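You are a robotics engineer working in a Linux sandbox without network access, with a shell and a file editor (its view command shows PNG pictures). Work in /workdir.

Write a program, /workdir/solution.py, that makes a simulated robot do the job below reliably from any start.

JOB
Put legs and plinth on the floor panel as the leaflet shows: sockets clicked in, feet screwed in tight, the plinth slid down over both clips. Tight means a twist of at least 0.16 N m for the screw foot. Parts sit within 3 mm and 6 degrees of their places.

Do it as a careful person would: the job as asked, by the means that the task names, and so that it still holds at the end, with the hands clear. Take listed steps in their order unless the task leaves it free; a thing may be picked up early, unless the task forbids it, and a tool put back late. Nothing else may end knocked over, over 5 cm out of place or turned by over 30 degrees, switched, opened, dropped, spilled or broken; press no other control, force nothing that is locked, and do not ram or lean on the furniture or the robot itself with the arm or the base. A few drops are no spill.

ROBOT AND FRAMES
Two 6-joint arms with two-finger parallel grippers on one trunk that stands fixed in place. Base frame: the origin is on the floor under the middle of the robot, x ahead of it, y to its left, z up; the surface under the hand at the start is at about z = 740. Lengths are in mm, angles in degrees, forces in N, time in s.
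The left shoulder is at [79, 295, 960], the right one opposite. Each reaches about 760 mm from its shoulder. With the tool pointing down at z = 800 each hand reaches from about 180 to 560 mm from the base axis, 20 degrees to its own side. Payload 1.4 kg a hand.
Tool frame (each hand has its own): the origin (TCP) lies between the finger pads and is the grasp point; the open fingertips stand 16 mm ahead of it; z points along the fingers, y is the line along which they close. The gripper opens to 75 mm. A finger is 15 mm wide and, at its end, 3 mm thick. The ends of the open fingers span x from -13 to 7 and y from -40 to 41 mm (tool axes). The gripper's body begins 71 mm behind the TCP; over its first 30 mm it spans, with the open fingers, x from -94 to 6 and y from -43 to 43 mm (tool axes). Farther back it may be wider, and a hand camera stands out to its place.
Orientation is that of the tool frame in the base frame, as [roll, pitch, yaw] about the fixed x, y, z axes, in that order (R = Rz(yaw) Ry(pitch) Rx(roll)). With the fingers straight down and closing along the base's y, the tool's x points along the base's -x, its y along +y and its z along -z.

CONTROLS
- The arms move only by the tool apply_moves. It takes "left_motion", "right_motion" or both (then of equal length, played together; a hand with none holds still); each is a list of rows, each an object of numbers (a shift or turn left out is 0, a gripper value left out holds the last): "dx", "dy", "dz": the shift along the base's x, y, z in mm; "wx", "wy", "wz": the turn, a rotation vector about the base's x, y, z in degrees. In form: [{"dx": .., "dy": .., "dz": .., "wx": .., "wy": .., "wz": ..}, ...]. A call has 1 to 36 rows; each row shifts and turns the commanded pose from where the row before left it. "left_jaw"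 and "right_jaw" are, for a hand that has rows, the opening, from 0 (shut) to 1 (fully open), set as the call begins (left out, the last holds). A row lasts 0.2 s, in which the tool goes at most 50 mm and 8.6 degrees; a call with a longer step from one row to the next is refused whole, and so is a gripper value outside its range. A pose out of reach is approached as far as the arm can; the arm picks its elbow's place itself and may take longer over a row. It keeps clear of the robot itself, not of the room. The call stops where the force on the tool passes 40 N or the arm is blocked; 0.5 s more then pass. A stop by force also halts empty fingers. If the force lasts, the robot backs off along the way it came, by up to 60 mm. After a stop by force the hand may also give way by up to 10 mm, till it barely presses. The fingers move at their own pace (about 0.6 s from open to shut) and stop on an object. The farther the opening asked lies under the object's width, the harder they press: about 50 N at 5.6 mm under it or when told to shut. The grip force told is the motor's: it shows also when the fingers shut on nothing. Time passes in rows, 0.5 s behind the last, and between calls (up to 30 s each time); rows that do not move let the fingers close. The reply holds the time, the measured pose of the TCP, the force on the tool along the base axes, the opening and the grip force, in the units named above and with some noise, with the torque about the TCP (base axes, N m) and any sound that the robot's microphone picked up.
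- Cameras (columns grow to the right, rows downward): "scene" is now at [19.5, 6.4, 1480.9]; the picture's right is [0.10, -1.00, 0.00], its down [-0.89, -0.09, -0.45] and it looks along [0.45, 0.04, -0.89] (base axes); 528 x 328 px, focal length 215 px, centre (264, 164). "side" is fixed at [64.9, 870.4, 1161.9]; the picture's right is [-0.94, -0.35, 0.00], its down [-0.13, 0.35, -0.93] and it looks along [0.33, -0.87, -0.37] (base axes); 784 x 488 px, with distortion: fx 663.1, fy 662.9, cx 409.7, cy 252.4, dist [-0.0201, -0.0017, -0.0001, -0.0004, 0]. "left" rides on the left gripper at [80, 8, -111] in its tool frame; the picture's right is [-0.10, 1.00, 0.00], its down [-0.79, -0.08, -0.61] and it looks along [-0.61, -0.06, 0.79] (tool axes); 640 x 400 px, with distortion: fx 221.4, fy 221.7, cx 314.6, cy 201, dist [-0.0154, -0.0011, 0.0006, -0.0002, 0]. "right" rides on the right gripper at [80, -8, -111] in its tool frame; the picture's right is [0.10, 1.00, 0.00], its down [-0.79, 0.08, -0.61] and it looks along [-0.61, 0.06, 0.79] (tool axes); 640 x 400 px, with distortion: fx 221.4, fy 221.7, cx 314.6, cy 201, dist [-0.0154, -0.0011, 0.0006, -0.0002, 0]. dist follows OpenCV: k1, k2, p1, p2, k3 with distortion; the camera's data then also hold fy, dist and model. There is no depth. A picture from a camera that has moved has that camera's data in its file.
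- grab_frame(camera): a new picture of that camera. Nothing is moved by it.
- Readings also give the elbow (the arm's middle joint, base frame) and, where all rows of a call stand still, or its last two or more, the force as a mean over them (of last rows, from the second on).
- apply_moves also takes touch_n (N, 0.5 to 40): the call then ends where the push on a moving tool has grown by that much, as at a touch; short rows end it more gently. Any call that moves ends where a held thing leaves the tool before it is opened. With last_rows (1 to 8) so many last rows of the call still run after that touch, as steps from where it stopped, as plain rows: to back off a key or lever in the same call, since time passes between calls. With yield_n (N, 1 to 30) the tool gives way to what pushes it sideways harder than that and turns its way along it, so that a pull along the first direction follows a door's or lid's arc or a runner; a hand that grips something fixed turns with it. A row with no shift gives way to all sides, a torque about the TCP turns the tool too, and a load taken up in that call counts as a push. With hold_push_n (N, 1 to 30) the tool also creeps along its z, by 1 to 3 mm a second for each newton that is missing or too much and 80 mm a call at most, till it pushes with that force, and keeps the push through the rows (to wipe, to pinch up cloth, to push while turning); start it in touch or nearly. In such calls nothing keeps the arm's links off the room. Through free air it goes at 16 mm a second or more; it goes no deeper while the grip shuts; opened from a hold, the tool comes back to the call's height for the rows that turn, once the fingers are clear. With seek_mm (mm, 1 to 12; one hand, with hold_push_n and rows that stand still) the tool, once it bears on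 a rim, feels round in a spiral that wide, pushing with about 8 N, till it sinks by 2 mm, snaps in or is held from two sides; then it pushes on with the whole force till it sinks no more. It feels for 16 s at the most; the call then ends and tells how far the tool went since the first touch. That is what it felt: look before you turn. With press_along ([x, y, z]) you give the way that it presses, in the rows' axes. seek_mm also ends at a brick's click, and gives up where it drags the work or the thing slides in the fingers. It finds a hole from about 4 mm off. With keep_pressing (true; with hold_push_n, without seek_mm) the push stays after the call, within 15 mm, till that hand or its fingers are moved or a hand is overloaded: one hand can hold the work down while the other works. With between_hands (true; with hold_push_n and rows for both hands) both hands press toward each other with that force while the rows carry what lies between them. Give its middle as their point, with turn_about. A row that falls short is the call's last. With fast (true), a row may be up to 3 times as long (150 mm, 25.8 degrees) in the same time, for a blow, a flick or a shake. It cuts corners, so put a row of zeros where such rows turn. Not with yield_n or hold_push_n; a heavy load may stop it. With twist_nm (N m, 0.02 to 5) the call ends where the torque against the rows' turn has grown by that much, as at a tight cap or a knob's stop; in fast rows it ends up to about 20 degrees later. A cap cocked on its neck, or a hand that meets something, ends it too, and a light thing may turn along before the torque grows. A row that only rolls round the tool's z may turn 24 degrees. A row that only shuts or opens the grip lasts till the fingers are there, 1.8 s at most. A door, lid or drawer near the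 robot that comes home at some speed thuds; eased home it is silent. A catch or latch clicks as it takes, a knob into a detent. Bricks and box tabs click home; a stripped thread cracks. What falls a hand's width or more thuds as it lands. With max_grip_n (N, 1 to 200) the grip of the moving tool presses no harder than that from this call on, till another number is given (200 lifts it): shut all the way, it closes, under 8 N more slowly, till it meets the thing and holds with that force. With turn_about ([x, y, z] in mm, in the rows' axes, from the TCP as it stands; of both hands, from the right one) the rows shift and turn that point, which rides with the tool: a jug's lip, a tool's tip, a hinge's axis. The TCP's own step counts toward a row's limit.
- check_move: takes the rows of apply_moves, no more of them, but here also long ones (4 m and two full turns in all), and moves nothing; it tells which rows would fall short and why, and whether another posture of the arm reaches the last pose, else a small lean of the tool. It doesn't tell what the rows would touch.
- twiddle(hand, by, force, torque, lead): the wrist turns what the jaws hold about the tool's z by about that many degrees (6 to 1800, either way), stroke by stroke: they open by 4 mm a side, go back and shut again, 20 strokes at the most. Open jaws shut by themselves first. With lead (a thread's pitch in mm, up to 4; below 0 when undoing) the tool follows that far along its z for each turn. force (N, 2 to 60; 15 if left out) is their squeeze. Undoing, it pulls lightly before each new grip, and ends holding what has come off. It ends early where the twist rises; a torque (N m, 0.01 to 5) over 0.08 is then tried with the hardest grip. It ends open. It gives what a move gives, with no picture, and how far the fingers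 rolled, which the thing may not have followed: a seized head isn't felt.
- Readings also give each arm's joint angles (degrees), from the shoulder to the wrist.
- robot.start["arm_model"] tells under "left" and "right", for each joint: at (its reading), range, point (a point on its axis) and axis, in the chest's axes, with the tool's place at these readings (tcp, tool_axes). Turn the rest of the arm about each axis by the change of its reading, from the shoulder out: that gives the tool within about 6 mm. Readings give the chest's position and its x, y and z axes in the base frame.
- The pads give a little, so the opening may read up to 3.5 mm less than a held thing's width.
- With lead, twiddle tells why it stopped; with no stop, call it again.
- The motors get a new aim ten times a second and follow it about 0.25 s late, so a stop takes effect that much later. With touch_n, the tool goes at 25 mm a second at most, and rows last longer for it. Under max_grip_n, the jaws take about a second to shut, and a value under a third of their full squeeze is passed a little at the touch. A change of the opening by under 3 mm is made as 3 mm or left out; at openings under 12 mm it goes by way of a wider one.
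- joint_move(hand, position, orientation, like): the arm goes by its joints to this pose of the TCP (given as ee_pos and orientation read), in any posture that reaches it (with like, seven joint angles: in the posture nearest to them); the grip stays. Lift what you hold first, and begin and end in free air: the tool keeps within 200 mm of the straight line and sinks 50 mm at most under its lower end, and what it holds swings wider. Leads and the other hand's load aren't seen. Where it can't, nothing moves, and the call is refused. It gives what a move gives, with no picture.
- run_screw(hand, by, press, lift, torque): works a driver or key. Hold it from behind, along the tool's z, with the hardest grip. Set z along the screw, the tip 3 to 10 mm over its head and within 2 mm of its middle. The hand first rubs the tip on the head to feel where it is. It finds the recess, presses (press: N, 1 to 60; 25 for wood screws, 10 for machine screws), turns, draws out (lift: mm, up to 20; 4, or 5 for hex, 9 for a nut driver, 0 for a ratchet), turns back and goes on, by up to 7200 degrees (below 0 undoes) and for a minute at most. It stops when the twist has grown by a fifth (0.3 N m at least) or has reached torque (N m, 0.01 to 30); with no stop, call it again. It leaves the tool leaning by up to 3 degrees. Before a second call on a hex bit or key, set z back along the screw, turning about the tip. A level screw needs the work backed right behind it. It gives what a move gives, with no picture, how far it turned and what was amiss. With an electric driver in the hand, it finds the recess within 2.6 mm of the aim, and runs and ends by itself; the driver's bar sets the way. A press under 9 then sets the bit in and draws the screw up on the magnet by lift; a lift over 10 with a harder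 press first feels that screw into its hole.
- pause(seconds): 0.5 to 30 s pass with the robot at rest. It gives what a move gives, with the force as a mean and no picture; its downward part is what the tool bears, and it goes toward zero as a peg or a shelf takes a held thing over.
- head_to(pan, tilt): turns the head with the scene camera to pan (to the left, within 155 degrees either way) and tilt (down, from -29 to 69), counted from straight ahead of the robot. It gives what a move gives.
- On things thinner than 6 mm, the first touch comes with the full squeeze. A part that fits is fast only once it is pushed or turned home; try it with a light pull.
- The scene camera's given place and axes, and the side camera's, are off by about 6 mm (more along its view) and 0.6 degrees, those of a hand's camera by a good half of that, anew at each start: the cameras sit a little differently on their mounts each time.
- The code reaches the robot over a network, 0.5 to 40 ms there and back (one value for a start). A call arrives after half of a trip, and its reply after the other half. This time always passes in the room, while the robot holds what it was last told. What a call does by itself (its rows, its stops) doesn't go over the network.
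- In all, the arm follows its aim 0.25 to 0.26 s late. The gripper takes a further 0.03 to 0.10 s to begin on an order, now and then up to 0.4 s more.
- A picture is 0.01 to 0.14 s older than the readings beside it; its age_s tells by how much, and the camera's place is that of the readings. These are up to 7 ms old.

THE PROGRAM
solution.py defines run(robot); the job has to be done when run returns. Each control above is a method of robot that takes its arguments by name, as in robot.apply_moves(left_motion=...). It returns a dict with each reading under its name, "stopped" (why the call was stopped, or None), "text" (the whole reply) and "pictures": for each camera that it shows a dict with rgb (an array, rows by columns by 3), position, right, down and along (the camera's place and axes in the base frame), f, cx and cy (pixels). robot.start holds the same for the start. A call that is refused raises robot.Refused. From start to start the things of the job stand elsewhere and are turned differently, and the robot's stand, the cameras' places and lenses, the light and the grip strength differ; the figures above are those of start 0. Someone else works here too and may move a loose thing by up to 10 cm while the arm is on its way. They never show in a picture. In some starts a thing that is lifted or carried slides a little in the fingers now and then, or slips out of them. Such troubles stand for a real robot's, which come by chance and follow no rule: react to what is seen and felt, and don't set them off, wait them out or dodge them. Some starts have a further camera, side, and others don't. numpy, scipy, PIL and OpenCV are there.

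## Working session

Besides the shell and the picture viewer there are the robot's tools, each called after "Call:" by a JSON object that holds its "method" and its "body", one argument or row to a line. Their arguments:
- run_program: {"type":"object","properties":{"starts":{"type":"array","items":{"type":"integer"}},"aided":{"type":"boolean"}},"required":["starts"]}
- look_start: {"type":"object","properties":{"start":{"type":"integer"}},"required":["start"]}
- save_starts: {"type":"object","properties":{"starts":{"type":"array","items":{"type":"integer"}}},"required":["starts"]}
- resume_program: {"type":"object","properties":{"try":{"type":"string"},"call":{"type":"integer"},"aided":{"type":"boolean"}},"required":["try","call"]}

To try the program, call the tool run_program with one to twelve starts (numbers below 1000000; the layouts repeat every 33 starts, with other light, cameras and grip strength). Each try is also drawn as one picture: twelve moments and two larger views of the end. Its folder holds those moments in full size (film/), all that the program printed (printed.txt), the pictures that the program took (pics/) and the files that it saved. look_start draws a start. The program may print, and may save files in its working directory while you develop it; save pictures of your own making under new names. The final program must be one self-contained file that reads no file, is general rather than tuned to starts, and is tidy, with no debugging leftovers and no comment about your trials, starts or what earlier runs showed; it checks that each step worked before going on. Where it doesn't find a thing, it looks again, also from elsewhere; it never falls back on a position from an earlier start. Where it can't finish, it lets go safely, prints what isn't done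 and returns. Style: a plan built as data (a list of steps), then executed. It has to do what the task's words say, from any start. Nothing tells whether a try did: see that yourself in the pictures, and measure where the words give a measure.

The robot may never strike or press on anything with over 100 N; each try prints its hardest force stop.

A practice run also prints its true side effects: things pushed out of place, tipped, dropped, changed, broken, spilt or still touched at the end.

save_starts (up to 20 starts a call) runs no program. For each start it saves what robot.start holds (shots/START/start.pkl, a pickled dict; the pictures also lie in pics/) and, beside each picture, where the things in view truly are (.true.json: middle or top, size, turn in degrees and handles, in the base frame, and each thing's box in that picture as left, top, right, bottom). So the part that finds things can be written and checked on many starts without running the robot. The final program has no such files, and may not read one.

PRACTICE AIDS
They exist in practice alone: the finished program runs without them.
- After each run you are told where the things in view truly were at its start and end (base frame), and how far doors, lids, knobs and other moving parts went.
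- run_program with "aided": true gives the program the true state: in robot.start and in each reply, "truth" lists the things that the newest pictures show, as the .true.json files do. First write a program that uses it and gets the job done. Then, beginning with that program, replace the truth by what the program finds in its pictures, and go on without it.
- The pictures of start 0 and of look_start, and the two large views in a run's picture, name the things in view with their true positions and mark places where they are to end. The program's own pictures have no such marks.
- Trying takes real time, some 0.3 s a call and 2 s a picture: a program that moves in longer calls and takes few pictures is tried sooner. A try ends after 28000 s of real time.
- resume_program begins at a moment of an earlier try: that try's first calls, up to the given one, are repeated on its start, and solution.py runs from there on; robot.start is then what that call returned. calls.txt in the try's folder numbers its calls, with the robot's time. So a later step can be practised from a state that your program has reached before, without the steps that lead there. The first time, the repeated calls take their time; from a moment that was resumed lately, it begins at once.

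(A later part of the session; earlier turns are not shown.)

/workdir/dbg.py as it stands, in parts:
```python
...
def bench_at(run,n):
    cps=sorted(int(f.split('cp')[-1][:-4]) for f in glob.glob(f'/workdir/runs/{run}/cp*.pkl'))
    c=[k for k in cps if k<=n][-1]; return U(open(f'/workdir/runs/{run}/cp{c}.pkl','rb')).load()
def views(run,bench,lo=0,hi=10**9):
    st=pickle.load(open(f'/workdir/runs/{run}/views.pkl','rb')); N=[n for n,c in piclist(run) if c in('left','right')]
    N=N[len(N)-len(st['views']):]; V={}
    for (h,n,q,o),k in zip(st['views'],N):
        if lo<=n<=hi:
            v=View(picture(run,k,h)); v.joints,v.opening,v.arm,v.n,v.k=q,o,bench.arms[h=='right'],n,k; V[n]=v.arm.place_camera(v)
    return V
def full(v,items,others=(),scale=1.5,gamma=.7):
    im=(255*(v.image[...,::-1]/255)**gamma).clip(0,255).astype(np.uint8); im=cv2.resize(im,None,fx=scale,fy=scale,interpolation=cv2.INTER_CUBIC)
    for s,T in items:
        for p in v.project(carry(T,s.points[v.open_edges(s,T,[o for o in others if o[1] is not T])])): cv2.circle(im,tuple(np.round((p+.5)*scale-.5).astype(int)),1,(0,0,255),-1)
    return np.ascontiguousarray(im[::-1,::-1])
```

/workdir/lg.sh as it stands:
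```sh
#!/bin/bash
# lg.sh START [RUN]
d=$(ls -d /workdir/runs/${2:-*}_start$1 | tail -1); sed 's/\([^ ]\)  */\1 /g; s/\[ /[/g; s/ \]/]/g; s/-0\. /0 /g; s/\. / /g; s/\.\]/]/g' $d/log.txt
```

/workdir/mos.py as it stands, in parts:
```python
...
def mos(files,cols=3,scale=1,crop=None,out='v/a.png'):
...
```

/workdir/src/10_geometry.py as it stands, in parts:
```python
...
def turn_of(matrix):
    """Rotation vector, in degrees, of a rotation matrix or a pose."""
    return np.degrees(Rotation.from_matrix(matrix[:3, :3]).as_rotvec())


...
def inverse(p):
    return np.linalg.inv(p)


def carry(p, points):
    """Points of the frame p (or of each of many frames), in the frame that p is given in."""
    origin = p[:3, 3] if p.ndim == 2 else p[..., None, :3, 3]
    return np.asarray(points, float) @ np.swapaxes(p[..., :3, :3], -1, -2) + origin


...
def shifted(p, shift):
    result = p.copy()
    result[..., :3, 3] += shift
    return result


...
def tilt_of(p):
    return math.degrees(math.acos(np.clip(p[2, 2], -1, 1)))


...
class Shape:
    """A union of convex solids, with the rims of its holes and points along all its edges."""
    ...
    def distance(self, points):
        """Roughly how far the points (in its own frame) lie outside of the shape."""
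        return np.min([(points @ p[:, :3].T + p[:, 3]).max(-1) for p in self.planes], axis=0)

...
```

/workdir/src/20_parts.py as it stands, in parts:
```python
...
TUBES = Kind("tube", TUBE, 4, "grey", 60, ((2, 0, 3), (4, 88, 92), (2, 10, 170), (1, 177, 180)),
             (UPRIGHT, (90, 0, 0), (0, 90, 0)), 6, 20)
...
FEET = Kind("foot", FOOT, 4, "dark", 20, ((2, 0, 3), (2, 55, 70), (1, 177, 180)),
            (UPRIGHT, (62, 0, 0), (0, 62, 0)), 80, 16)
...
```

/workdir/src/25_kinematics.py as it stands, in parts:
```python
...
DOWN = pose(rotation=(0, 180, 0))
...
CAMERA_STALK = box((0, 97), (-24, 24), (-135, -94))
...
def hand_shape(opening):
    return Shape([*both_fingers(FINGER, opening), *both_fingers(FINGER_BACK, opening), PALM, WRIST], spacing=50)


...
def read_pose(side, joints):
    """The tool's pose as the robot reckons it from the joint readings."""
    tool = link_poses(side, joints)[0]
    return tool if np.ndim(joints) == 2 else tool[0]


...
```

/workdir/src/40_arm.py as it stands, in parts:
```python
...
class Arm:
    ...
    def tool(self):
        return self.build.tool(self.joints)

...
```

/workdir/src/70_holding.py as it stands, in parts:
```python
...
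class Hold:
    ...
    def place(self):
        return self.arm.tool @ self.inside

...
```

Call:
{"method": "run_program", "body": {
  "starts": [0,8,13,7,15,24,23],
  "aided": true
}}

```text
start 0: the program ran to its end; ended at 2053 s after 1009 calls; force stops 0; side effects: none; picture: runs/032_start0/film.png
truly, at the start (base frame, mm): floor panel middle [418.0, -4.0, 749.0], turned -92.0 degrees; leg tube middle [217.0, 418.0, 794.0], turned -140.0 degrees; plinth clip middle [512.0, -229.0, 756.0], turned 141.0 degrees; leg tube middle [324.0, 222.0, 795.0], turned -90.0 degrees; plinth clip middle [523.0, -325.0, 753.0], turned 41.0 degrees; leg tube middle [396.0, 222.0, 795.0], turned -90.0 degrees; leg tube middle [553.0, 254.0, 785.0], turned 9.0 degrees; short plinth middle [360.0, -403.0, 799.0], turned 0.0 degrees; leg socket middle [346.0, 405.0, 767.0], turned -156.0 degrees; leg socket middle [482.0, 408.0, 767.0], turned -50.0 degrees; leg socket middle [295.0, 308.0, 768.0], turned -90.0 degrees; leg socket middle [404.0, 303.0, 768.0], turned 12.0 degrees; screw foot middle [268.0, -223.0, 771.0], turned -90.0 degrees; screw foot middle [313.0, -313.0, 770.0], turned -83.0 degrees; screw foot middle [355.0, -223.0, 771.0], turned -90.0 degrees; screw foot middle [414.0, -304.0, 770.0], turned -173.0 degrees
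truly, at the end (base frame, mm): floor panel middle [413.0, -5.0, 749.0], turned -93.0 degrees; leg tube middle [318.0, 104.0, 809.0], turned 146.0 degrees; plinth clip middle [495.0, -114.0, 791.0], turned 87.0 degrees; leg tube middle [497.0, 96.0, 809.0], turned -92.0 degrees; plinth clip middle [505.0, 95.0, 791.0], turned 86.0 degrees; leg tube middle [308.0, -105.0, 809.0], turned -35.0 degrees; leg tube middle [488.0, -114.0, 809.0], turned -34.0 degrees; short plinth middle [533.0, -12.0, 808.0], turned 87.0 degrees; leg socket middle [497.0, 96.0, 766.0], turned 87.0 degrees; leg socket middle [318.0, 104.0, 766.0], turned -93.0 degrees; leg socket middle [488.0, -114.0, 766.0], turned 87.0 degrees; leg socket middle [308.0, -106.0, 766.0], turned -93.0 degrees; screw foot middle [497.0, 96.0, 847.0], turned -40.0 degrees; screw foot middle [318.0, 105.0, 847.0], turned -130.0 degrees; screw foot middle [308.0, -105.0, 847.0], turned -87.0 degrees; screw foot middle [488.0, -114.0, 847.0], turned -119.0 degrees
put in tube 1: the tube can't be made out in the fingers
find the panel and the parts: the tube didn't stay where it was set down
put in tube 4: no tube was found
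put in tube 4: the tube isn't where it was
put in tube 4: tube 4 doesn't sit as it should
put in clip 2: clip 2 doesn't sit as it should
put in foot 3: foot 3 didn't find its way in
All parts are in place.

start 8: the program ran to its end; ended at 1358 s after 688 calls; force stops 0; side effects: none; picture: runs/032_start8/film.png
truly, at the start (base frame, mm): floor panel middle [344.0, 105.0, 749.0], turned -90.0 degrees; leg tube middle [252.0, 322.0, 795.0], turned -90.0 degrees; plinth clip middle [504.0, -105.0, 756.0], turned 132.0 degrees; leg tube middle [324.0, 322.0, 795.0], turned -90.0 degrees; plinth clip middle [493.0, -205.0, 756.0], turned 153.0 degrees; leg tube middle [396.0, 322.0, 795.0], turned -90.0 degrees; leg tube middle [506.0, 320.0, 794.0], turned -106.0 degrees; short plinth middle [438.0, -328.0, 799.0], turned -12.0 degrees; leg socket middle [257.0, 499.0, 767.0], turned -170.0 degrees; leg socket middle [526.0, 487.0, 758.0], turned 179.0 degrees; leg socket middle [295.0, 408.0, 768.0], turned -90.0 degrees; leg socket middle [425.0, 408.0, 768.0], turned -90.0 degrees; screw foot middle [277.0, -131.0, 771.0], turned -90.0 degrees; screw foot middle [277.0, -218.0, 771.0], turned -90.0 degrees; screw foot middle [364.0, -131.0, 771.0], turned -90.0 degrees; screw foot middle [414.0, -215.0, 770.0], turned 1.0 degrees
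truly, at the end (base frame, mm): floor panel middle [344.0, 102.0, 749.0], turned -87.0 degrees; leg tube middle [239.0, 201.0, 809.0], turned -148.0 degrees; plinth clip middle [426.0, 211.0, 791.0], turned 93.0 degrees; leg tube middle [429.0, 1.0, 810.0], turned -89.0 degrees; plinth clip middle [437.0, 1.0, 792.0], turned 91.0 degrees; leg tube middle [419.0, 211.0, 809.0], turned -89.0 degrees; leg tube middle [249.0, -8.0, 810.0], turned -149.0 degrees; short plinth middle [465.0, 109.0, 808.0], turned 93.0 degrees; leg socket middle [429.0, 1.0, 767.0], turned 93.0 degrees; leg socket middle [419.0, 211.0, 766.0], turned 93.0 degrees; leg socket middle [239.0, 201.0, 766.0], turned 93.0 degrees; leg socket middle [250.0, -8.0, 767.0], turned 93.0 degrees; screw foot middle [239.0, 201.0, 847.0], turned -61.0 degrees; screw foot middle [248.0, -8.0, 848.0], turned -97.0 degrees; screw foot middle [419.0, 211.0, 847.0], turned -24.0 degrees; screw foot middle [428.0, 1.0, 848.0], turned 11.0 degrees
put in clip 1: clip 1 doesn't sit as it should
put in clip 2: clip 2 doesn't sit as it should
All parts are in place.

start 13: the program ran to its end; ended at 313 s after 150 calls; force stops 0; side effects: plinth socket1 is still touched; picture: runs/032_start13/film.png
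truly, at the start (base frame, mm): floor panel middle [424.0, 51.0, 749.0], turned -6.0 degrees; leg tube middle [386.0, 471.0, 794.0], turned -1.0 degrees; plinth clip middle [500.0, -175.0, 756.0], turned 90.0 degrees; leg tube middle [374.0, 272.0, 795.0], turned -90.0 degrees; plinth clip middle [577.0, -252.0, 752.0], turned -121.0 degrees; leg tube middle [446.0, 272.0, 795.0], turned -90.0 degrees; leg tube middle [647.0, 295.0, 756.0], turned 97.0 degrees; short plinth middle [410.0, -353.0, 799.0], turned 0.0 degrees; leg socket middle [291.0, 457.0, 767.0], turned -30.0 degrees; leg socket middle [475.0, 445.0, 768.0], turned -90.0 degrees; leg socket middle [569.0, 388.0, 763.0], turned -105.0 degrees; leg socket middle [475.0, 358.0, 768.0], turned -90.0 degrees; screw foot middle [318.0, -173.0, 771.0], turned -90.0 degrees; screw foot middle [328.0, -288.0, 770.0], turned 30.0 degrees; screw foot middle [405.0, -173.0, 771.0], turned -90.0 degrees; screw foot middle [429.0, -294.0, 770.0], turned 2.0 degrees
truly, at the end (base frame, mm): floor panel middle [424.0, 51.0, 749.0], turned -6.0 degrees; leg tube middle [386.0, 471.0, 794.0], turned -1.0 degrees; plinth clip middle [500.0, -175.0, 756.0], turned 90.0 degrees; leg tube middle [374.0, 272.0, 795.0], turned -90.0 degrees; plinth clip middle [577.0, -252.0, 752.0], turned -121.0 degrees; leg tube middle [446.0, 272.0, 795.0], turned -90.0 degrees; leg tube middle [647.0, 295.0, 756.0], turned 97.0 degrees; short plinth middle [410.0, -353.0, 799.0], turned 0.0 degrees; leg socket middle [309.0, -38.0, 767.0], turned 174.0 degrees; leg socket middle [518.0, -60.0, 770.0], turned 174.0 degrees; leg socket middle [569.0, 388.0, 763.0], turned -105.0 degrees; leg socket middle [328.0, 141.0, 767.0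], turned 174.0 degrees; screw foot middle [318.0, -173.0, 771.0], turned -90.0 degrees; screw foot middle [328.0, -288.0, 770.0], turned 30.0 degrees; screw foot middle [405.0, -173.0, 771.0], turned -90.0 degrees; screw foot middle [429.0, -294.0, 770.0], turned 2.0 degrees
CRASH ^^
    return umr_minimum(a, axis, None, out, keepdims, initial, where)
ValueError: zero-size array to reduction operation minimum which has no identity

start 7: the program ran to its end; ended at 1451 s after 706 calls; force stops 0; side effects: none; picture: runs/032_start7/film.png
truly, at the start (base frame, mm): floor panel middle [410.0, 50.0, 749.0], turned -90.0 degrees; leg tube middle [289.0, 239.0, 794.0], turned -2.0 degrees; plinth clip middle [627.0, -138.0, 747.0], turned 123.0 degrees; leg tube middle [374.0, 272.0, 795.0], turned -90.0 degrees; plinth clip middle [485.0, -284.0, 756.0], turned -77.0 degrees; leg tube middle [521.0, 366.0, 794.0], turned -134.0 degrees; leg tube middle [580.0, 315.0, 785.0], turned -104.0 degrees; short plinth middle [432.0, -459.0, 752.0], turned -6.0 degrees; leg socket middle [336.0, 492.0, 763.0], turned 41.0 degrees; leg socket middle [501.0, 461.0, 768.0], turned -49.0 degrees; leg socket middle [306.0, 374.0, 767.0], turned -31.0 degrees; leg socket middle [437.0, 349.0, 767.0], turned 16.0 degrees; screw foot middle [309.0, -143.0, 770.0], turned 176.0 degrees; screw foot middle [318.0, -260.0, 771.0], turned -90.0 degrees; screw foot middle [482.0, -206.0, 770.0], turned -178.0 degrees; screw foot middle [405.0, -260.0, 771.0], turned -90.0 degrees
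truly, at the end (base frame, mm): floor panel middle [410.0, 50.0, 749.0], turned -90.0 degrees; leg tube middle [493.0, -55.0, 810.0], turned 30.0 degrees; plinth clip middle [498.0, 155.0, 791.0], turned 91.0 degrees; leg tube middle [490.0, 155.0, 809.0], turned -90.0 degrees; plinth clip middle [499.0, -55.0, 791.0], turned 91.0 degrees; leg tube middle [310.0, 155.0, 809.0], turned -151.0 degrees; leg tube middle [310.0, -55.0, 809.0], turned -150.0 degrees; short plinth middle [442.0, -29.0, 815.0], turned 92.0 degrees; leg socket middle [310.0, -55.0, 766.0], turned -90.0 degrees; leg socket middle [490.0, -55.0, 766.0], turned -90.0 degrees; leg socket middle [310.0, 155.0, 766.0], turned -90.0 degrees; leg socket middle [490.0, 155.0, 766.0], turned -90.0 degrees; screw foot middle [309.0, -143.0, 770.0], turned 176.0 degrees; screw foot middle [318.0, -260.0, 771.0], turned -90.0 degrees; screw foot middle [482.0, -206.0, 770.0], turned -178.0 degrees; screw foot middle [405.0, -260.0, 771.0], turned -90.0 degrees
put in tube 1: tube 1 didn't find its way in
put in the plinth: the plinth didn't stay where it was set down
make room for the plinth: no way was found to put the plinth aside
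put in clip 2: no clip was found
put in clip 2: no clip was found
put in clip 2: no clip was found
put in clip 2: no clip was found
put in clip 2: no clip was found

start 15: the program ran to its end; ended at 2103 s after 1051 calls; force stops 0; side effects: none; picture: runs/032_start15/film.png
truly, at the start (base frame, mm): floor panel middle [450.0, -9.0, 749.0], turned -92.0 degrees; leg tube middle [255.0, 514.0, 757.0], turned 3.0 degrees; plinth clip middle [492.0, -237.0, 756.0], turned 90.0 degrees; leg tube middle [376.0, 223.0, 795.0], turned -87.0 degrees; plinth clip middle [541.0, -315.0, 756.0], turned 158.0 degrees; leg tube middle [551.0, 301.0, 794.0], turned 69.0 degrees; leg tube middle [583.0, 202.0, 785.0], turned -19.0 degrees; short plinth middle [482.0, -440.0, 799.0], turned 157.0 degrees; leg socket middle [372.0, 398.0, 768.0], turned -83.0 degrees; leg socket middle [545.0, 402.0, 763.0], turned -116.0 degrees; leg socket middle [351.0, 274.0, 767.0], turned -79.0 degrees; leg socket middle [472.0, 314.0, 768.0], turned -87.0 degrees; screw foot middle [310.0, -235.0, 771.0], turned -90.0 degrees; screw foot middle [310.0, -322.0, 771.0], turned -90.0 degrees; screw foot middle [397.0, -235.0, 771.0], turned -90.0 degrees; screw foot middle [397.0, -322.0, 771.0], turned -90.0 degrees
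truly, at the end (base frame, mm): floor panel middle [427.0, -8.0, 749.0], turned -95.0 degrees; leg tube middle [319.0, -104.0, 810.0], turned -95.0 degrees; plinth clip middle [522.0, 89.0, 791.0], turned 86.0 degrees; leg tube middle [515.0, 90.0, 809.0], turned -156.0 degrees; plinth clip middle [506.0, -120.0, 791.0], turned 85.0 degrees; leg tube middle [498.0, -119.0, 809.0], turned 23.0 degrees; leg tube middle [336.0, 104.0, 809.0], turned -37.0 degrees; short plinth middle [547.0, -19.0, 808.0], turned 86.0 degrees; leg socket middle [319.0, -105.0, 767.0], turned -95.0 degrees; leg socket middle [515.0, 90.0, 766.0], turned -95.0 degrees; leg socket middle [498.0, -119.0, 766.0], turned -95.0 degrees; leg socket middle [335.0, 104.0, 766.0], turned -95.0 degrees; screw foot middle [319.0, -103.0, 848.0], turned -67.0 degrees; screw foot middle [336.0, 104.0, 847.0], turned -2.0 degrees; screw foot middle [515.0, 90.0, 847.0], turned -57.0 degrees; screw foot middle [498.0, -119.0, 847.0], turned -46.0 degrees
put in tube 1: tube 1 didn't find its way in
put in tube 4: the floor panel isn't where it was
All parts are in place.

start 24: the program ran to its end; ended at 1805 s after 923 calls; force stops 0; side effects: none; picture: runs/032_start24/film.png
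truly, at the start (base frame, mm): floor panel middle [360.0, 50.0, 749.0], turned -90.0 degrees; leg tube middle [221.0, 318.0, 794.0], turned 124.0 degrees; plinth clip middle [619.0, -171.0, 747.0], turned 179.0 degrees; leg tube middle [324.0, 272.0, 795.0], turned -90.0 degrees; plinth clip middle [475.0, -267.0, 756.0], turned 24.0 degrees; leg tube middle [426.0, 238.0, 794.0], turned 146.0 degrees; leg tube middle [579.0, 284.0, 757.0], turned 92.0 degrees; short plinth middle [360.0, -353.0, 799.0], turned 0.0 degrees; leg socket middle [258.0, 490.0, 765.0], turned -99.0 degrees; leg socket middle [425.0, 445.0, 768.0], turned -90.0 degrees; leg socket middle [273.0, 395.0, 767.0], turned -85.0 degrees; leg socket middle [494.0, 351.0, 763.0], turned 78.0 degrees; screw foot middle [264.0, -143.0, 770.0], turned 3.0 degrees; screw foot middle [437.0, -164.0, 770.0], turned 5.0 degrees; screw foot middle [355.0, -173.0, 771.0], turned -90.0 degrees; screw foot middle [355.0, -260.0, 771.0], turned -90.0 degrees
truly, at the end (base frame, mm): floor panel middle [361.0, 51.0, 749.0], turned -90.0 degrees; leg tube middle [262.0, 157.0, 809.0], turned 87.0 degrees; plinth clip middle [448.0, -55.0, 791.0], turned 88.0 degrees; leg tube middle [441.0, 156.0, 809.0], turned -93.0 degrees; plinth clip middle [449.0, 156.0, 792.0], turned 90.0 degrees; leg tube middle [440.0, -54.0, 809.0], turned 148.0 degrees; leg tube middle [260.0, -54.0, 809.0], turned -30.0 degrees; short plinth middle [481.0, 50.0, 808.0], turned 90.0 degrees; leg socket middle [440.0, -54.0, 766.0], turned 90.0 degrees; leg socket middle [262.0, 157.0, 766.0], turned -90.0 degrees; leg socket middle [442.0, 156.0, 766.0], turned -90.0 degrees; leg socket middle [260.0, -53.0, 766.0], turned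 90.0 degrees; screw foot middle [441.0, 156.0, 848.0], turned 37.0 degrees; screw foot middle [260.0, -54.0, 847.0], turned 14.0 degrees; screw foot middle [262.0, 157.0, 847.0], turned -5.0 degrees; screw foot middle [440.0, -54.0, 847.0], turned -89.0 degrees
put in socket 3: the left arm was stopped: stopped in row 20 (left hand): the held thing left the tool; the commanded pose is now the measured one
put in foot 3: foot 3 didn't find its way in
put in foot 4: foot 4 didn't find its way in
All parts are in place.

start 23: the program ran to its end; ended at 1499 s after 772 calls; force stops 0; side effects: none; picture: runs/032_start23/film.png
truly, at the start (base frame, mm): floor panel middle [427.0, 48.0, 749.0], turned -7.0 degrees; leg tube middle [321.0, 431.0, 794.0], turned 78.0 degrees; plinth clip middle [671.0, -181.0, 747.0], turned -106.0 degrees; leg tube middle [390.0, 282.0, 794.0], turned -74.0 degrees; plinth clip middle [537.0, -215.0, 756.0], turned 158.0 degrees; leg tube middle [522.0, 325.0, 794.0], turned -121.0 degrees; leg tube middle [605.0, 279.0, 794.0], turned -21.0 degrees; short plinth middle [458.0, -381.0, 799.0], turned 156.0 degrees; leg socket middle [424.0, 489.0, 765.0], turned 88.0 degrees; leg socket middle [583.0, 456.0, 767.0], turned 176.0 degrees; leg socket middle [395.0, 358.0, 768.0], turned -90.0 degrees; leg socket middle [616.0, 355.0, 763.0], turned 124.0 degrees; screw foot middle [368.0, -173.0, 771.0], turned -90.0 degrees; screw foot middle [368.0, -260.0, 771.0], turned -90.0 degrees; screw foot middle [455.0, -173.0, 771.0], turned -90.0 degrees; screw foot middle [455.0, -260.0, 771.0], turned -90.0 degrees
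truly, at the end (base frame, mm): floor panel middle [423.0, 52.0, 749.0], turned -6.0 degrees; leg tube middle [327.0, 142.0, 809.0], turned -7.0 degrees; plinth clip middle [537.0, 128.0, 791.0], turned 174.0 degrees; leg tube middle [536.0, 120.0, 809.0], turned -66.0 degrees; plinth clip middle [328.0, 149.0, 791.0], turned 174.0 degrees; leg tube middle [308.0, -37.0, 809.0], turned 173.0 degrees; leg tube middle [517.0, -59.0, 809.0], turned -69.0 degrees; short plinth middle [435.0, 172.0, 808.0], turned 174.0 degrees; leg socket middle [327.0, 142.0, 766.0], turned -6.0 degrees; leg socket middle [517.0, -59.0, 766.0], turned 174.0 degrees; leg socket middle [308.0, -37.0, 766.0], turned 174.0 degrees; leg socket middle [536.0, 120.0, 766.0], turned 174.0 degrees; screw foot middle [536.0, 120.0, 847.0], turned -81.0 degrees; screw foot middle [308.0, -37.0, 847.0], turned -42.0 degrees; screw foot middle [517.0, -59.0, 847.0], turned -58.0 degrees; screw foot middle [327.0, 142.0, 847.0], turned -59.0 degrees
screw foot 2 tight: something is in the fingers' way
All parts are in place.
```

```bash
cd /workdir; for s in 0 8 13 7 15 24 23; do ./lg.sh $s | tail -1; done; ./lg.sh 13 | tail -32 | cut -c1-200; awk '$1>=144' runs/032_start13/trace.txt | cut -c1-200
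```

```text
END #1009 t=2053.2 real=3060
END #688 t=1357.7 real=2252
END #150 t=313.4 real=451
END #706 t=1451.4 real=1780
END #1051 t=2103.4 real=3197
END #923 t=1804.9 real=2724
END #772 t=1499.5 real=2786
  File "solution.py", line 2215, in execute
    step.do()
    ~~~~~~~^^
  File "solution.py", line 2338, in do2
    try: do()
         ~~^^
  File "solution.py", line 2187, in <lambda>
    lambda: (hang_plinth if slot.kind is PLINTHS else put_in)(bench, slot)),
            ~~~~~~~~~~~~~~~~~~~~~~~~~~~~~~~~~~~~~~~~~~~~~~~~~^^^^^^^^^^^^^
  File "solution.py", line 2300, in g
    try: r = f(*a, **k)
             ~^^^^^^^^^
  File "solution.py", line 1973, in put_in
    slot.fast = click_in(hold, slot, seat)
                ~~~~~~~~^^^^^^^^^^^^^^^^^^
  File "solution.py", line 2300, in g
    try: r = f(*a, **k)
             ~^^^^^^^^^
  File "solution.py", line 1947, in click_in
    hold.play(path)
    ~~~~~~~~~^^^^^^
  File "solution.py", line 1688, in play
    self.arm.play(path, **options)
    ~~~~~~~~~~~~~^^^^^^^^^^^^^^^^^
  File "solution.py", line 653, in play
    if joint_room(np.array(path)).min() < -12:
       ~~~~~~~~~~~~~~~~~~~~~~~~~~~~~~^^
    return umr_minimum(a, axis, None, out, keepdims, initial, where)
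ValueError: zero-size array to reduction operation minimum which has no identity

END #150 t=313.4 real=451
144 304.8 l 7  [514.2, -49.6, 791.2] F [0.5, -0.1, 3.6] T [0.09, 0.0, 0.01] o 36.3  
145 308.5 l 16  [515.3, -50.2, 788.1] F [1.1, -0.8, 2.5] T [0.05, -0.05, -0.02] o 36.3  
147 309.9 l 3  [514.7, -49.8, 786.8] F [2.7, -2.1, 8.3] T [0.02, -0.03, -0.02] o 36.3  
148 311.3 l 4  [513.3, -49.4, 784.5] F [2.7, -1.5, 12.2] T [-0.06, -0.12, -0.03] o 36.3  
149 312.5 l 3  [511.1, -48.8, 782.2] F [1.7, -0.1, 18.8] T [-0.08, -0.16, 0.02] o 36.3  
150 313.4 l 2  [510.6, -46.8, 780.3] F [0.3, -0.7, 19.2] T [-0.14, -0.18, 0.02] o 36.3  
```

```bash
cd /workdir; ./lg.sh 7 | awk '/== put in the plinth/,0' | grep -v "^confirm.*foot\|^      foot" | cut -c1-210 | head -60
```

```text
== put in the plinth #452 t=868.2 real=1270
hang_plinth( the plinth ) #452
 plan_move #452 None
 plan_move #452 Move(29.8 right w29 at goal [0 -60 -0] <[399.2 -40.4 758] y-90 t0> rest)
 choose_part #452 plinth<[436.9 -413.3 755.4] y174 t91> Move(29.8 right w29 at goal [0 -60 -0] <[399.2 -40.4 758] y-90 t0> rest)
 confirm #454 True plinth<[436 -412.5 756.4] y174 t91> 0.58/230[-1 1 1 0 0 0] 0.81/134[-2 1 1 0 0 0] 0.47/243[-2 1 1 0 0 0] 0.81/134[-2 1 0 0 0 0] TRUE d[-2 -3 0] y-6 t90
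 take #458 o29.7 e[0 -0.6 1.3 0 0.2 0] tool [26 23 -94]
 lift_off #460 0.64/202[1 0 1 1 0 0] TRUE d[-1 -3 1] y-6 t90
 plan_move #460 Move(22.2 right w29 at goal [0 -61 -1] <[399.2 -40.4 758] y-90 t0> rest)
 set_down( <[399.2 -40.4 758] y-90 t0> ) #460
  confirm #471 False plinth<[412.9 -37.2 776.3] y-89 t6> 0.32/163[-7 0 2 0 -2 2] 0.42/102[-9 1 2 0 0 2] 0.30/157[-9 -1 2 0 0 3] 0.50/82[2 2 -4 -2 0 -4] TRUE d[-30 -6 11] y92 t30
SETBACK the plinth didn't stay where it was set down
== find the panel and the parts #471 t=903.3 real=1316
free_hands( ) #471
sits #485 True clip 2 0.14/180[2 0 0 0 0 0] 0.15/166[2 0 -1 0 0 -2] 0.16/190[2 0 0 -1 0 2] 0.21/157[2 0 -1 0 0 -1] TRUE d[0 -5 0] y91 t0
sits #485 True clip 1 0.21/194[0 -1 -1 0 0 0] 0.26/176[0 -1 0 0 0 1] 0.32/207[0 -1 0 1 0 -1] 0.31/145[0 -1 0 0 0 0] TRUE d[2 -5 0] y91 t0
sits #485 True tube 4 0.64/338[0 0 -1 0 0 0] TRUE d[1 -5 0] y-150 t0
sits #485 True tube 3 0.64/288[0 0 -1 1 0 0] TRUE d[2 -5 0] y-151 t0
confirm #510 False plinth<[412.9 -37.2 776.3] y-89 t6> 0.21/2040[3 1 -3 -1 -1 1] 0.24/1744[1 2 -3 0 -1 1] 0.21/2057[1 2 -3 -1 -1 1] 0.25/1700[3 1 -2 0 -1 1] TRUE d[-30 -6 11] y92 t30
survey #515 panel <[411.8 45 758] y-90 t0> missing []
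      plinth<[517.9 -26.5 770.2] y-88 t99> (102s)
== make room for the plinth #515 t=1017.1 real=1418
put_aside( plinth<[517.9 -26.5 770.2] y-88 t99> ) #515
 plan_move #515 None
SETBACK no way was found to put the plinth aside
== find the panel and the parts #515 t=1017.1 real=1418
free_hands( ) #515
sits #529 False clip 2 0.05/218[-1 -3 -2 1 0 1] 0.04/187[0 0 1 0 0 -1] 0.05/151[0 1 1 0 0 0] 0.10/157[1 0 1 0 0 0] TRUE d[1 -5 -1] y91 t0
sits #529 True clip 1 0.24/250[0 -1 0 0 0 1] 0.26/231[0 -1 0 0 0 0] 0.25/212[0 -1 0 0 0 0] 0.30/239[-1 -1 0 0 0 -3] TRUE d[3 -5 -1] y91 t0
sits #529 True tube 4 0.63/406[-1 0 0 0 0 0] TRUE d[2 -4 -1] y-150 t0
sits #529 True tube 3 0.63/365[0 -1 0 1 0 0] TRUE d[3 -4 -1] y-151 t0
sits #529 True tube 2 0.38/227[0 0 1 0 2 0] TRUE d[-1 -5 -2] y30 t4
confirm #554 False plinth<[517.9 -26.5 770.2] y-88 t99> 0.34/1474[0 -3 0 0 0 0] 0.25/2244[1 -1 -1 0 -1 0] 0.34/1471[0 -4 0 0 0 0] 0.24/2260[0 -3 0 1 0 0] TRUE d[26 1 -49] y92 t30
confirm #554 False clip<[492.3 -59.8 784] y-90 t0> 0.05/201[4 0 1 0 0 3] 0.09/159[1 -1 0 0 0 1] 0.13/257[3 5 1 0 0 6] 0.14/276[2 4 0 0 1 2] TRUE d[1 -5 0] y91 t0
survey #554 panel <[412.6 45.4 758] y-90 t0> missing [('clip', 1)]
      plinth<[416.1 -36.1 771.9] y-88 t30> (85s)
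== put in clip 2 #554 t=1104.1 real=1503
put_in( clip 2 ) #554
SETBACK no clip was found
== find the panel and the parts #554 t=1104.1 real=1503
free_hands( ) #554
sits #567 True clip 1 0.31/131[0 1 -1 0 0 -1] 0.27/125[0 1 -1 0 0 0] 0.27/130[0 1 -1 0 0 0] 0.37/91[0 1 -1 0 0 0] TRUE d[2 -5 0] y91 t0
sits #567 True tube 4 0.65/296[0 -1 0 0 0 0] TRUE d[2 -5 0] y-150 t0
sits #567 True tube 3 0.64/444[0 0 -1 0 0 0] TRUE d[2 -5 0] y-151 t0
sits #567 True tube 2 0.52/249[0 1 -1 0 4 0] TRUE d[-1 -5 -1] y30 t4
confirm #592 True plinth<[416.1 -35.8 771.9] y-88 t30> 0.59/2359[0 0 0 0 0 0] 0.75/1521[1 0 -1 0 0 0] 0.53/2240[1 0 0 0 0 0] 0.75/1521[0 0 0 0 0 0] TRUE d[2 -4 -2] y92 t30
survey #592 panel <[412 45.1 758] y-90 t0> missing [('clip', 1)]
      plinth<[416.1 -35.8 771.9] y-88 t30> (74s)
== put in clip 2 #592 t=1199.0 real=1577
put_in( clip 2 ) #592
SETBACK no clip was found
== find the panel and the parts #592 t=1199.0 real=1577
free_hands( ) #592
sits #605 True clip 1 0.34/120[0 0 -1 0 0 3] 0.39/96[0 0 -1 0 0 0] 0.37/98[0 0 -1 0 0 -1] 0.32/137[0 0 0 0 0 0] TRUE d[2 -5 1] y91 t0
sits #605 True tube 4 0.69/342[0 0 0 0 0 0] TRUE d[1 -4 1] y-150 t0
sits #605 True tube 3 0.61/396[0 -1 -1 0 0 1] TRUE d[2 -4 0] y-151 t0
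sits #605 True tube 2 0.47/189[0 0 -1 -1 3 0] TRUE d[-2 -5 -0] y30 t4
confirm #630 True plinth<[416.3 -36.7 771.1] y-88 t30> 0.54/2270[0 -1 -1 0 0 0] 0.65/1482[0 1 -1 0 0 0] 0.46/2233[0 -1 -1 0 0 0] 0.65/1482[0 1 -1 0 0 0] TRUE d[2 -5 -2] y92 t30
survey #630 panel <[411.9 45.2 758] y-90 t0> missing [('clip', 1)]
      plinth<[416.3 -36.7 771.1] y-88 t30> (68s)
```

```bash
cd /workdir; awk '$1>=458 && $1<=472' runs/032_start7/trace.txt | cut -c1-200; cat > t1.py <<'EOF'
from dbg import *
run='032_start7'; b=bench_at(run,452); V=views(run,b,452,472); print(list(V))
mos([full(v,[],scale=1) for v in V.values()],2)
EOF
python3 t1.py; cat mos.py
```

```text
458 881.3 r 1 {'max_grip_n': 200, 'right_jaw': 0.0} [328.2, -442.3, 775.9] F [0.0, 0.2, 1.8] T [-0.02, 0.15, 0.09] o 29.7  
459 883.4 r 8  [328.0, -441.4, 806.3] F [-0.1, 0.1, -3.3] T [0.03, 0.34, -0.04] o 29.7  
461 891.7 r 35  [379.0, -142.2, 829.8] F [0.3, -0.1, -2.0] T [-0.33, 0.09, 0.0] o 29.7  
463 893.8 r 7  [387.7, -137.3, 819.9] F [-1.3, -0.8, 2.9] T [-0.48, 0.07, -0.03] o 29.7  
464 894.6 r 1  [388.4, -136.9, 818.9] F [-4.6, -0.2, 7.1] T [-0.59, 0.09, -0.19] o 29.7  
465 895.3 r 1  [388.4, -136.7, 818.4] F [-4.8, -1.0, 10.4] T [-0.71, -0.01, -0.13] o 29.7  
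466 898.2 r 12  [390.9, -136.3, 816.3] F [-6.0, -0.5, 14.0] T [-0.78, -0.04, -0.11] o 29.7  
467 899.5 r 4  [390.9, -136.4, 817.7] F [-0.8, 0.7, -0.1] T [-0.36, -0.01, 0.02] o 29.7  
468 900.2 r 1  [390.5, -136.0, 817.2] F [0.5, 0.5, 0.0] T [-0.37, -0.03, 0.04] o 29.7  
469 901.2 r 1 {'right_jaw': 0.65} [390.7, -135.6, 817.3] F [-0.6, 0.0, 0.5] T [-0.04, 0.02, 0.02] o 48.8  
470 903.3 r 8  [364.9, -137.2, 864.0] F [0.4, 1.3, -0.5] T [-0.02, 0.0, 0.03] o 48.8  
472 908.2 r 18 {'right_jaw': 1.0} [270.9, -424.5, 959.1] F [-0.3, 0.0, -0.8] T [0.01, -0.01, 0.0] o 74.6  
[452, 454, 460, 462, 471]
import sys,cv2,numpy as np,glob
def mos(files,cols=3,scale=1,crop=None,out='v/a.png'):
    ims=[]
    for f in files:
        i=cv2.imread(f) if isinstance(f,str) else f
        if isinstance(f,str):
            if 'left' in f or 'right' in f: i=i[::-1,::-1]
            if crop: i=i[crop[1]:crop[3],crop[0]:crop[2]]
        i=cv2.resize(i,None,fx=scale,fy=scale,interpolation=cv2.INTER_CUBIC)
        if isinstance(f,str): cv2.putText(i,f.split('/')[-1][:-4],(3,14),0,.5,(0,0,255),1)
        ims.append(i)
    H=max(i.shape[0] for i in ims);W=max(i.shape[1] for i in ims);rows=-(-len(ims)//cols);M=np.zeros((H*rows,W*cols,3),np.uint8)
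    for k,i in enumerate(ims):M[k//cols*H:k//cols*H+i.shape[0],k%cols*W:k%cols*W+i.shape[1]]=i
    cv2.imwrite(out,M)
if __name__=='__main__':
    run=sys.argv[1];ids=sys.argv[2].split(',');cols=int(sys.argv[3]);sc=float(sys.argv[4]);crop=list(map(int,sys.argv[5].split(','))) if len(sys.argv)>5 and sys.argv[5]!='-' else None
    mos([glob.glob(f'runs/{run}/pics/{int(i):03d}_*.png')[0] for i in ids],cols,sc,crop,sys.argv[6] if len(sys.argv)>6 else 'v/a.png')
```

View /workdir/v/a.png

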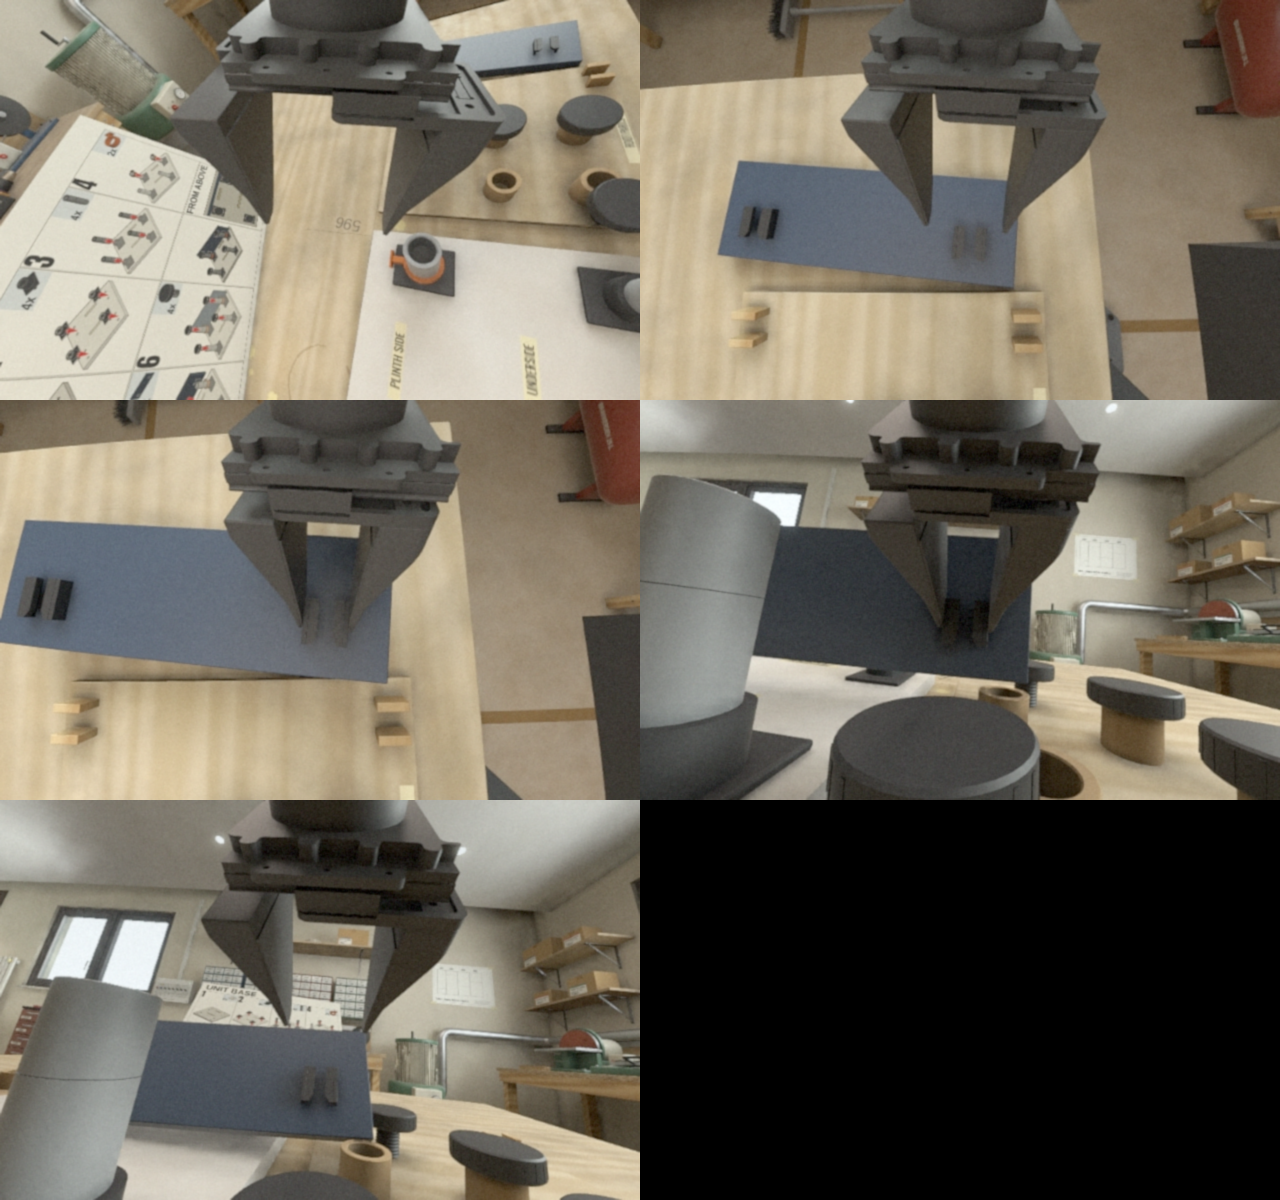

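```bash
cd /workdir; cat > t1.py <<'EOF'
from dbg import *
run='032_start7'; b=bench_at(run,452); V=views(run,b,452,472); arm=b.arms[1]
for p in b.loose: print(p.kind.name,p.place[:3,3],tilt_of(p.place))
v=V[462]; print('tool',v.tool[:3,3],turn_of(v.tool@DOWN))
rd=read_pose(-1,v.joints); print(rd[:3,3])
for pos in ([387.7,-137.3,819.9],[390.9,-136.3,816.3]):
    T=shifted(v.tool,np.array(pos)-rd[:3,3]); print(T[:3,3])
    for p in b.parts:
        if p.kind in(FEET,TUBES):
            q=carry(inverse(T)@p.place,p.kind.shape.points); d=Shape([CAMERA_STALK]).distance(q); d2=hand_shape(29).distance(q)
            if min(d.min(),d2.min())<40: print(' ',p.kind.name,p.place[:3,3],'cam',d.min(),q[d.argmin()],'hand',d2.min(),q[d2.argmin()])
EOF
python3 t1.py; grep -n "CAMERA_STALK" -r *.py src | head
```

```text
foot [ 317.79 -262.89  748.36] 1.2820113665949067
foot [ 482.54 -210.25  747.13] 1.1434439794035882
foot [ 308.63 -146.56  748.37] 1.969519529068821
foot [ 404.89 -262.77  747.71] 1.5020991737348388
plinth [ 436.92 -413.29  755.45] 90.57217363867754
tool [ 377.84 -147.78  833.54] [ -0.58 -60.5   -0.17]
[ 377.92 -142.16  828.96]
[ 387.61 -142.92  824.48]
  foot [ 308.63 -146.56  748.37] cam 19.26112053048871 [ 80.72  -3.5  -74.74] hand 47.422609992670914 [ 55.42  -4.69 -27.23]
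  tube [312.59 -59.88 764.  ] cam 41.784784067450715 [ 12.21  65.78 -79.95] hand 20.784784067450715 [ 12.21  65.78 -79.95]
[ 390.81 -141.92  820.88]
  foot [ 308.63 -146.56  748.37] cam 14.713346919752922 [ 79.17  -4.55 -79.29] hand 45.86724184511763 [ 53.87  -5.74 -31.78]
  tube [312.59 -59.88 764.  ] cam 40.73664995815349 [ 10.66  64.74 -84.5 ] hand 19.736649958153492 [ 10.66  64.74 -84.5 ]
e8.py:15:        O = x.obs() + [(hand_shape(14), a.tool), (Shape([CAMERA_STALK]), a.tool)]
e9.py:10:        O = x.obs() + [(hand_shape(14), a.tool), (Shape([CAMERA_STALK]), a.tool)]
solution.py:300:CAMERA_STALK = box((0, 97), (-24, 24), (-135, -94))
solution.py:730:            surface_points(PALM, 26), surface_points(CAMERA_STALK, 22)]
solution.py:817:    return [(hand_shape(round(arm.opening)), tools[0]), (Shape([CAMERA_STALK], spacing=500), tools[0]),
t1.py:10:            q=carry(inverse(T)@p.place,p.kind.shape.points); d=Shape([CAMERA_STALK]).distance(q); d2=hand_shape(29).distance(q)
src/25_kinematics.py:15:CAMERA_STALK = box((0, 97), (-24, 24), (-135, -94))
src/45_room.py:15:            surface_points(PALM, 26), surface_points(CAMERA_STALK, 22)]
src/45_room.py:102:    return [(hand_shape(round(arm.opening)), tools[0]), (Shape([CAMERA_STALK], spacing=500), tools[0]),
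```

```bash
cd /workdir; ./lg.sh 13 | grep -v "^ *File\|^   " | head -60 | cut -c1-200 | tail -42
```

```text
 stir #86 6 e[-0.7 0.9 0.5 0.6 -0.1 -0] F[1 -1.4 3.9]
 stir #87 8 e[-0.6 0.8 1.7 0.8 -0.2 -0] F[0.9 -1.6 4.3]
 sight #88 0.67/229[0 0 0 0 0 0] P0.77/179[0 0 0 0 0 0] e[-0.2 0.5 5.4 0.8 -0.6 -0.1] F[0.9 -1.6 4.3]
 sight #94 0.66/229[0 0 0 0 0 0] P0.78/179[1 1 0 0 0 0] e[-0.1 0.5 2 0.7 -0.8 -0.1] F[0.1 -0.7 -1.1]
 click_in #94 True (7s)
 sits #99 True socket 3 P0.77/224[-1 -1 0 0 0 0] 0.68/247[0 1 2 1 0 0] TRUE d[-4 6 -1] y174 t1
== put in socket 1 #99 t=232.6 real=351
put_in( socket 1 ) #99
 plan_move #99 Move(4.1 left w38 at goal [-2 -5 -36] <[322.8 146.8 758] y-6 t0> last)
 plan_move #99 Move(8.8 left w38 at goal [-8 -24 -35] <[322.8 146.8 758] y-6 t0> last)
 plan_move #99 Move(3.8 left w38 at goal [-2 -5 -36] <[322.8 146.8 758] y-6 t0> last)
 choose_part #99 socket<[469.4 363.5 760.9] y90 t0> Move(3.8 left w38 at goal [-2 -5 -36] <[322.8 146.8 758] y-6 t0> last)
 confirm #101 True socket<[468.8 364 761.9] y90 t1> 0.62/240[-1 1 1 -1 0 0] 0.31/225[0 1 1 -1 -1 8] 0.31/225[0 1 1 -1 -1 -17] 0.31/219[0 1 1 -1 -1 -9] TRUE d[-6 6 2] y-90 t0
 take #105 o36.3 e[0.4 0 1.4 0 -0.1 -0] tool [2 -4 60]
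 lift_off #107 0.55/228[1 1 0 1 0 0] TRUE d[-6 7 2] y-90 t0
 plan_move #107 Move(1.8 left w38 at goal [-2 -4 -36] <[322.8 146.8 758] y-6 t0> last)
 sight #109 0.68/227[0 0 -1 0 0 0] P0.69/395[0 0 1 0 0 0] e[1.9 -0.8 27.9 -0.4 0 0.2] F[-1.3 0.5 0.1]
 sight #111 0.67/227[0 0 0 0 0 0] P0.69/389[0 -1 2 0 0 0] e[1.8 -0.1 19.7 -0.2 0 0.2] F[-0.1 -0.5 0.4]
 stir #115 6 e[0.1 0.8 0.5 0.7 -0.1 -0.1] F[0.4 -1.4 3.9]
 sight #116 0.67/228[0 0 0 0 0 0] P0.70/385[0 0 2 0 0 0] e[0.4 0.1 5.2 0.9 -0.1 -0.1] F[0.4 -1.4 3.9]
 sight #123 0.67/227[0 0 0 0 0 0] P0.71/385[0 1 2 0 0 0] e[0.4 0.2 -0.4 1 0.2 -0.1] F[-1.4 0 -1.7]
 click_in #123 True (8s)
 sits #128 True socket 1 P0.70/335[0 0 2 0 0 0] 0.68/244[0 0 -1 1 0 0] TRUE d[-5 7 1] y174 t1
== put in socket 4 #128 t=274.8 real=403
put_in( socket 4 ) #128
 plan_move #128 Move(17.6 left w38 at goal [-8 -24 -35] <[514 -52.3 758] y-6 t0> last)
 plan_move #128 Move(19.6 left w38 at goal [-8 -24 -35] <[514 -52.3 758] y-6 t0> last)
 plan_move #128 Move(17.6 left w38 at goal [-8 -24 -35] <[514 -52.3 758] y-6 t0> last)
 plan_move #128 Move(19.6 left w38 at goal [-8 -24 -35] <[514 -52.3 758] y-6 t0> last)
 choose_part #128 socket<[468.6 450.4 761.7] y90 t0> Move(17.6 left w38 at goal [-8 -24 -35] <[514 -52.3 758] y-6 t0> last)
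 confirm #130 True socket<[467.9 452.1 761.4] y90 t0> 0.57/231[-1 2 0 0 0 0] 0.34/211[0 1 0 0 -1 4] 0.31/230[0 1 0 0 -1 15] 0.31/236[0 1 0 0 -1 -11] TRUE d[-7 7 1] y-90 t0
 take #135 o36.3 e[0.8 0 -0.4 0.2 0 -0.2] tool [13 -23 59]
 lift_off #137 0.60/214[1 0 0 0 0 0] TRUE d[-7 7 1] y-90 t0
 plan_move #137 Move(15.0 left w38 at goal [-7 -24 -35] <[514 -52.3 758] y-6 t0> last)
 sight #139 0.65/214[0 0 0 0 0 0] P0.83/76[1 -1 1 0 0 0] e[-1.3 0.6 25.5 0.1 0.3 -0.2] F[-1.2 0.2 -1.5]
 sight #141 0.63/214[0 0 0 0 0 0] P0.83/72[0 0 1 0 0 0] e[1 -1.4 19.4 -0.1 -0.2 -0.3] F[-3.7 3.3 0.7]
 stir #145 6 e[-0.6 0.1 0 0.1 -0.2 -0.3] F[1.1 -0.8 2.5]
 sight #146 0.62/214[0 0 0 0 0 0] P0.82/74[0 -1 0 0 0 0] e[0.8 -0.1 6.9 -0.1 -0.6 -0.1] F[1.1 -0.8 2.5]
Traceback (most recent call last):
ValueError: zero-size array to reduction operation minimum which has no identity

END #150 t=313.4 real=451
```

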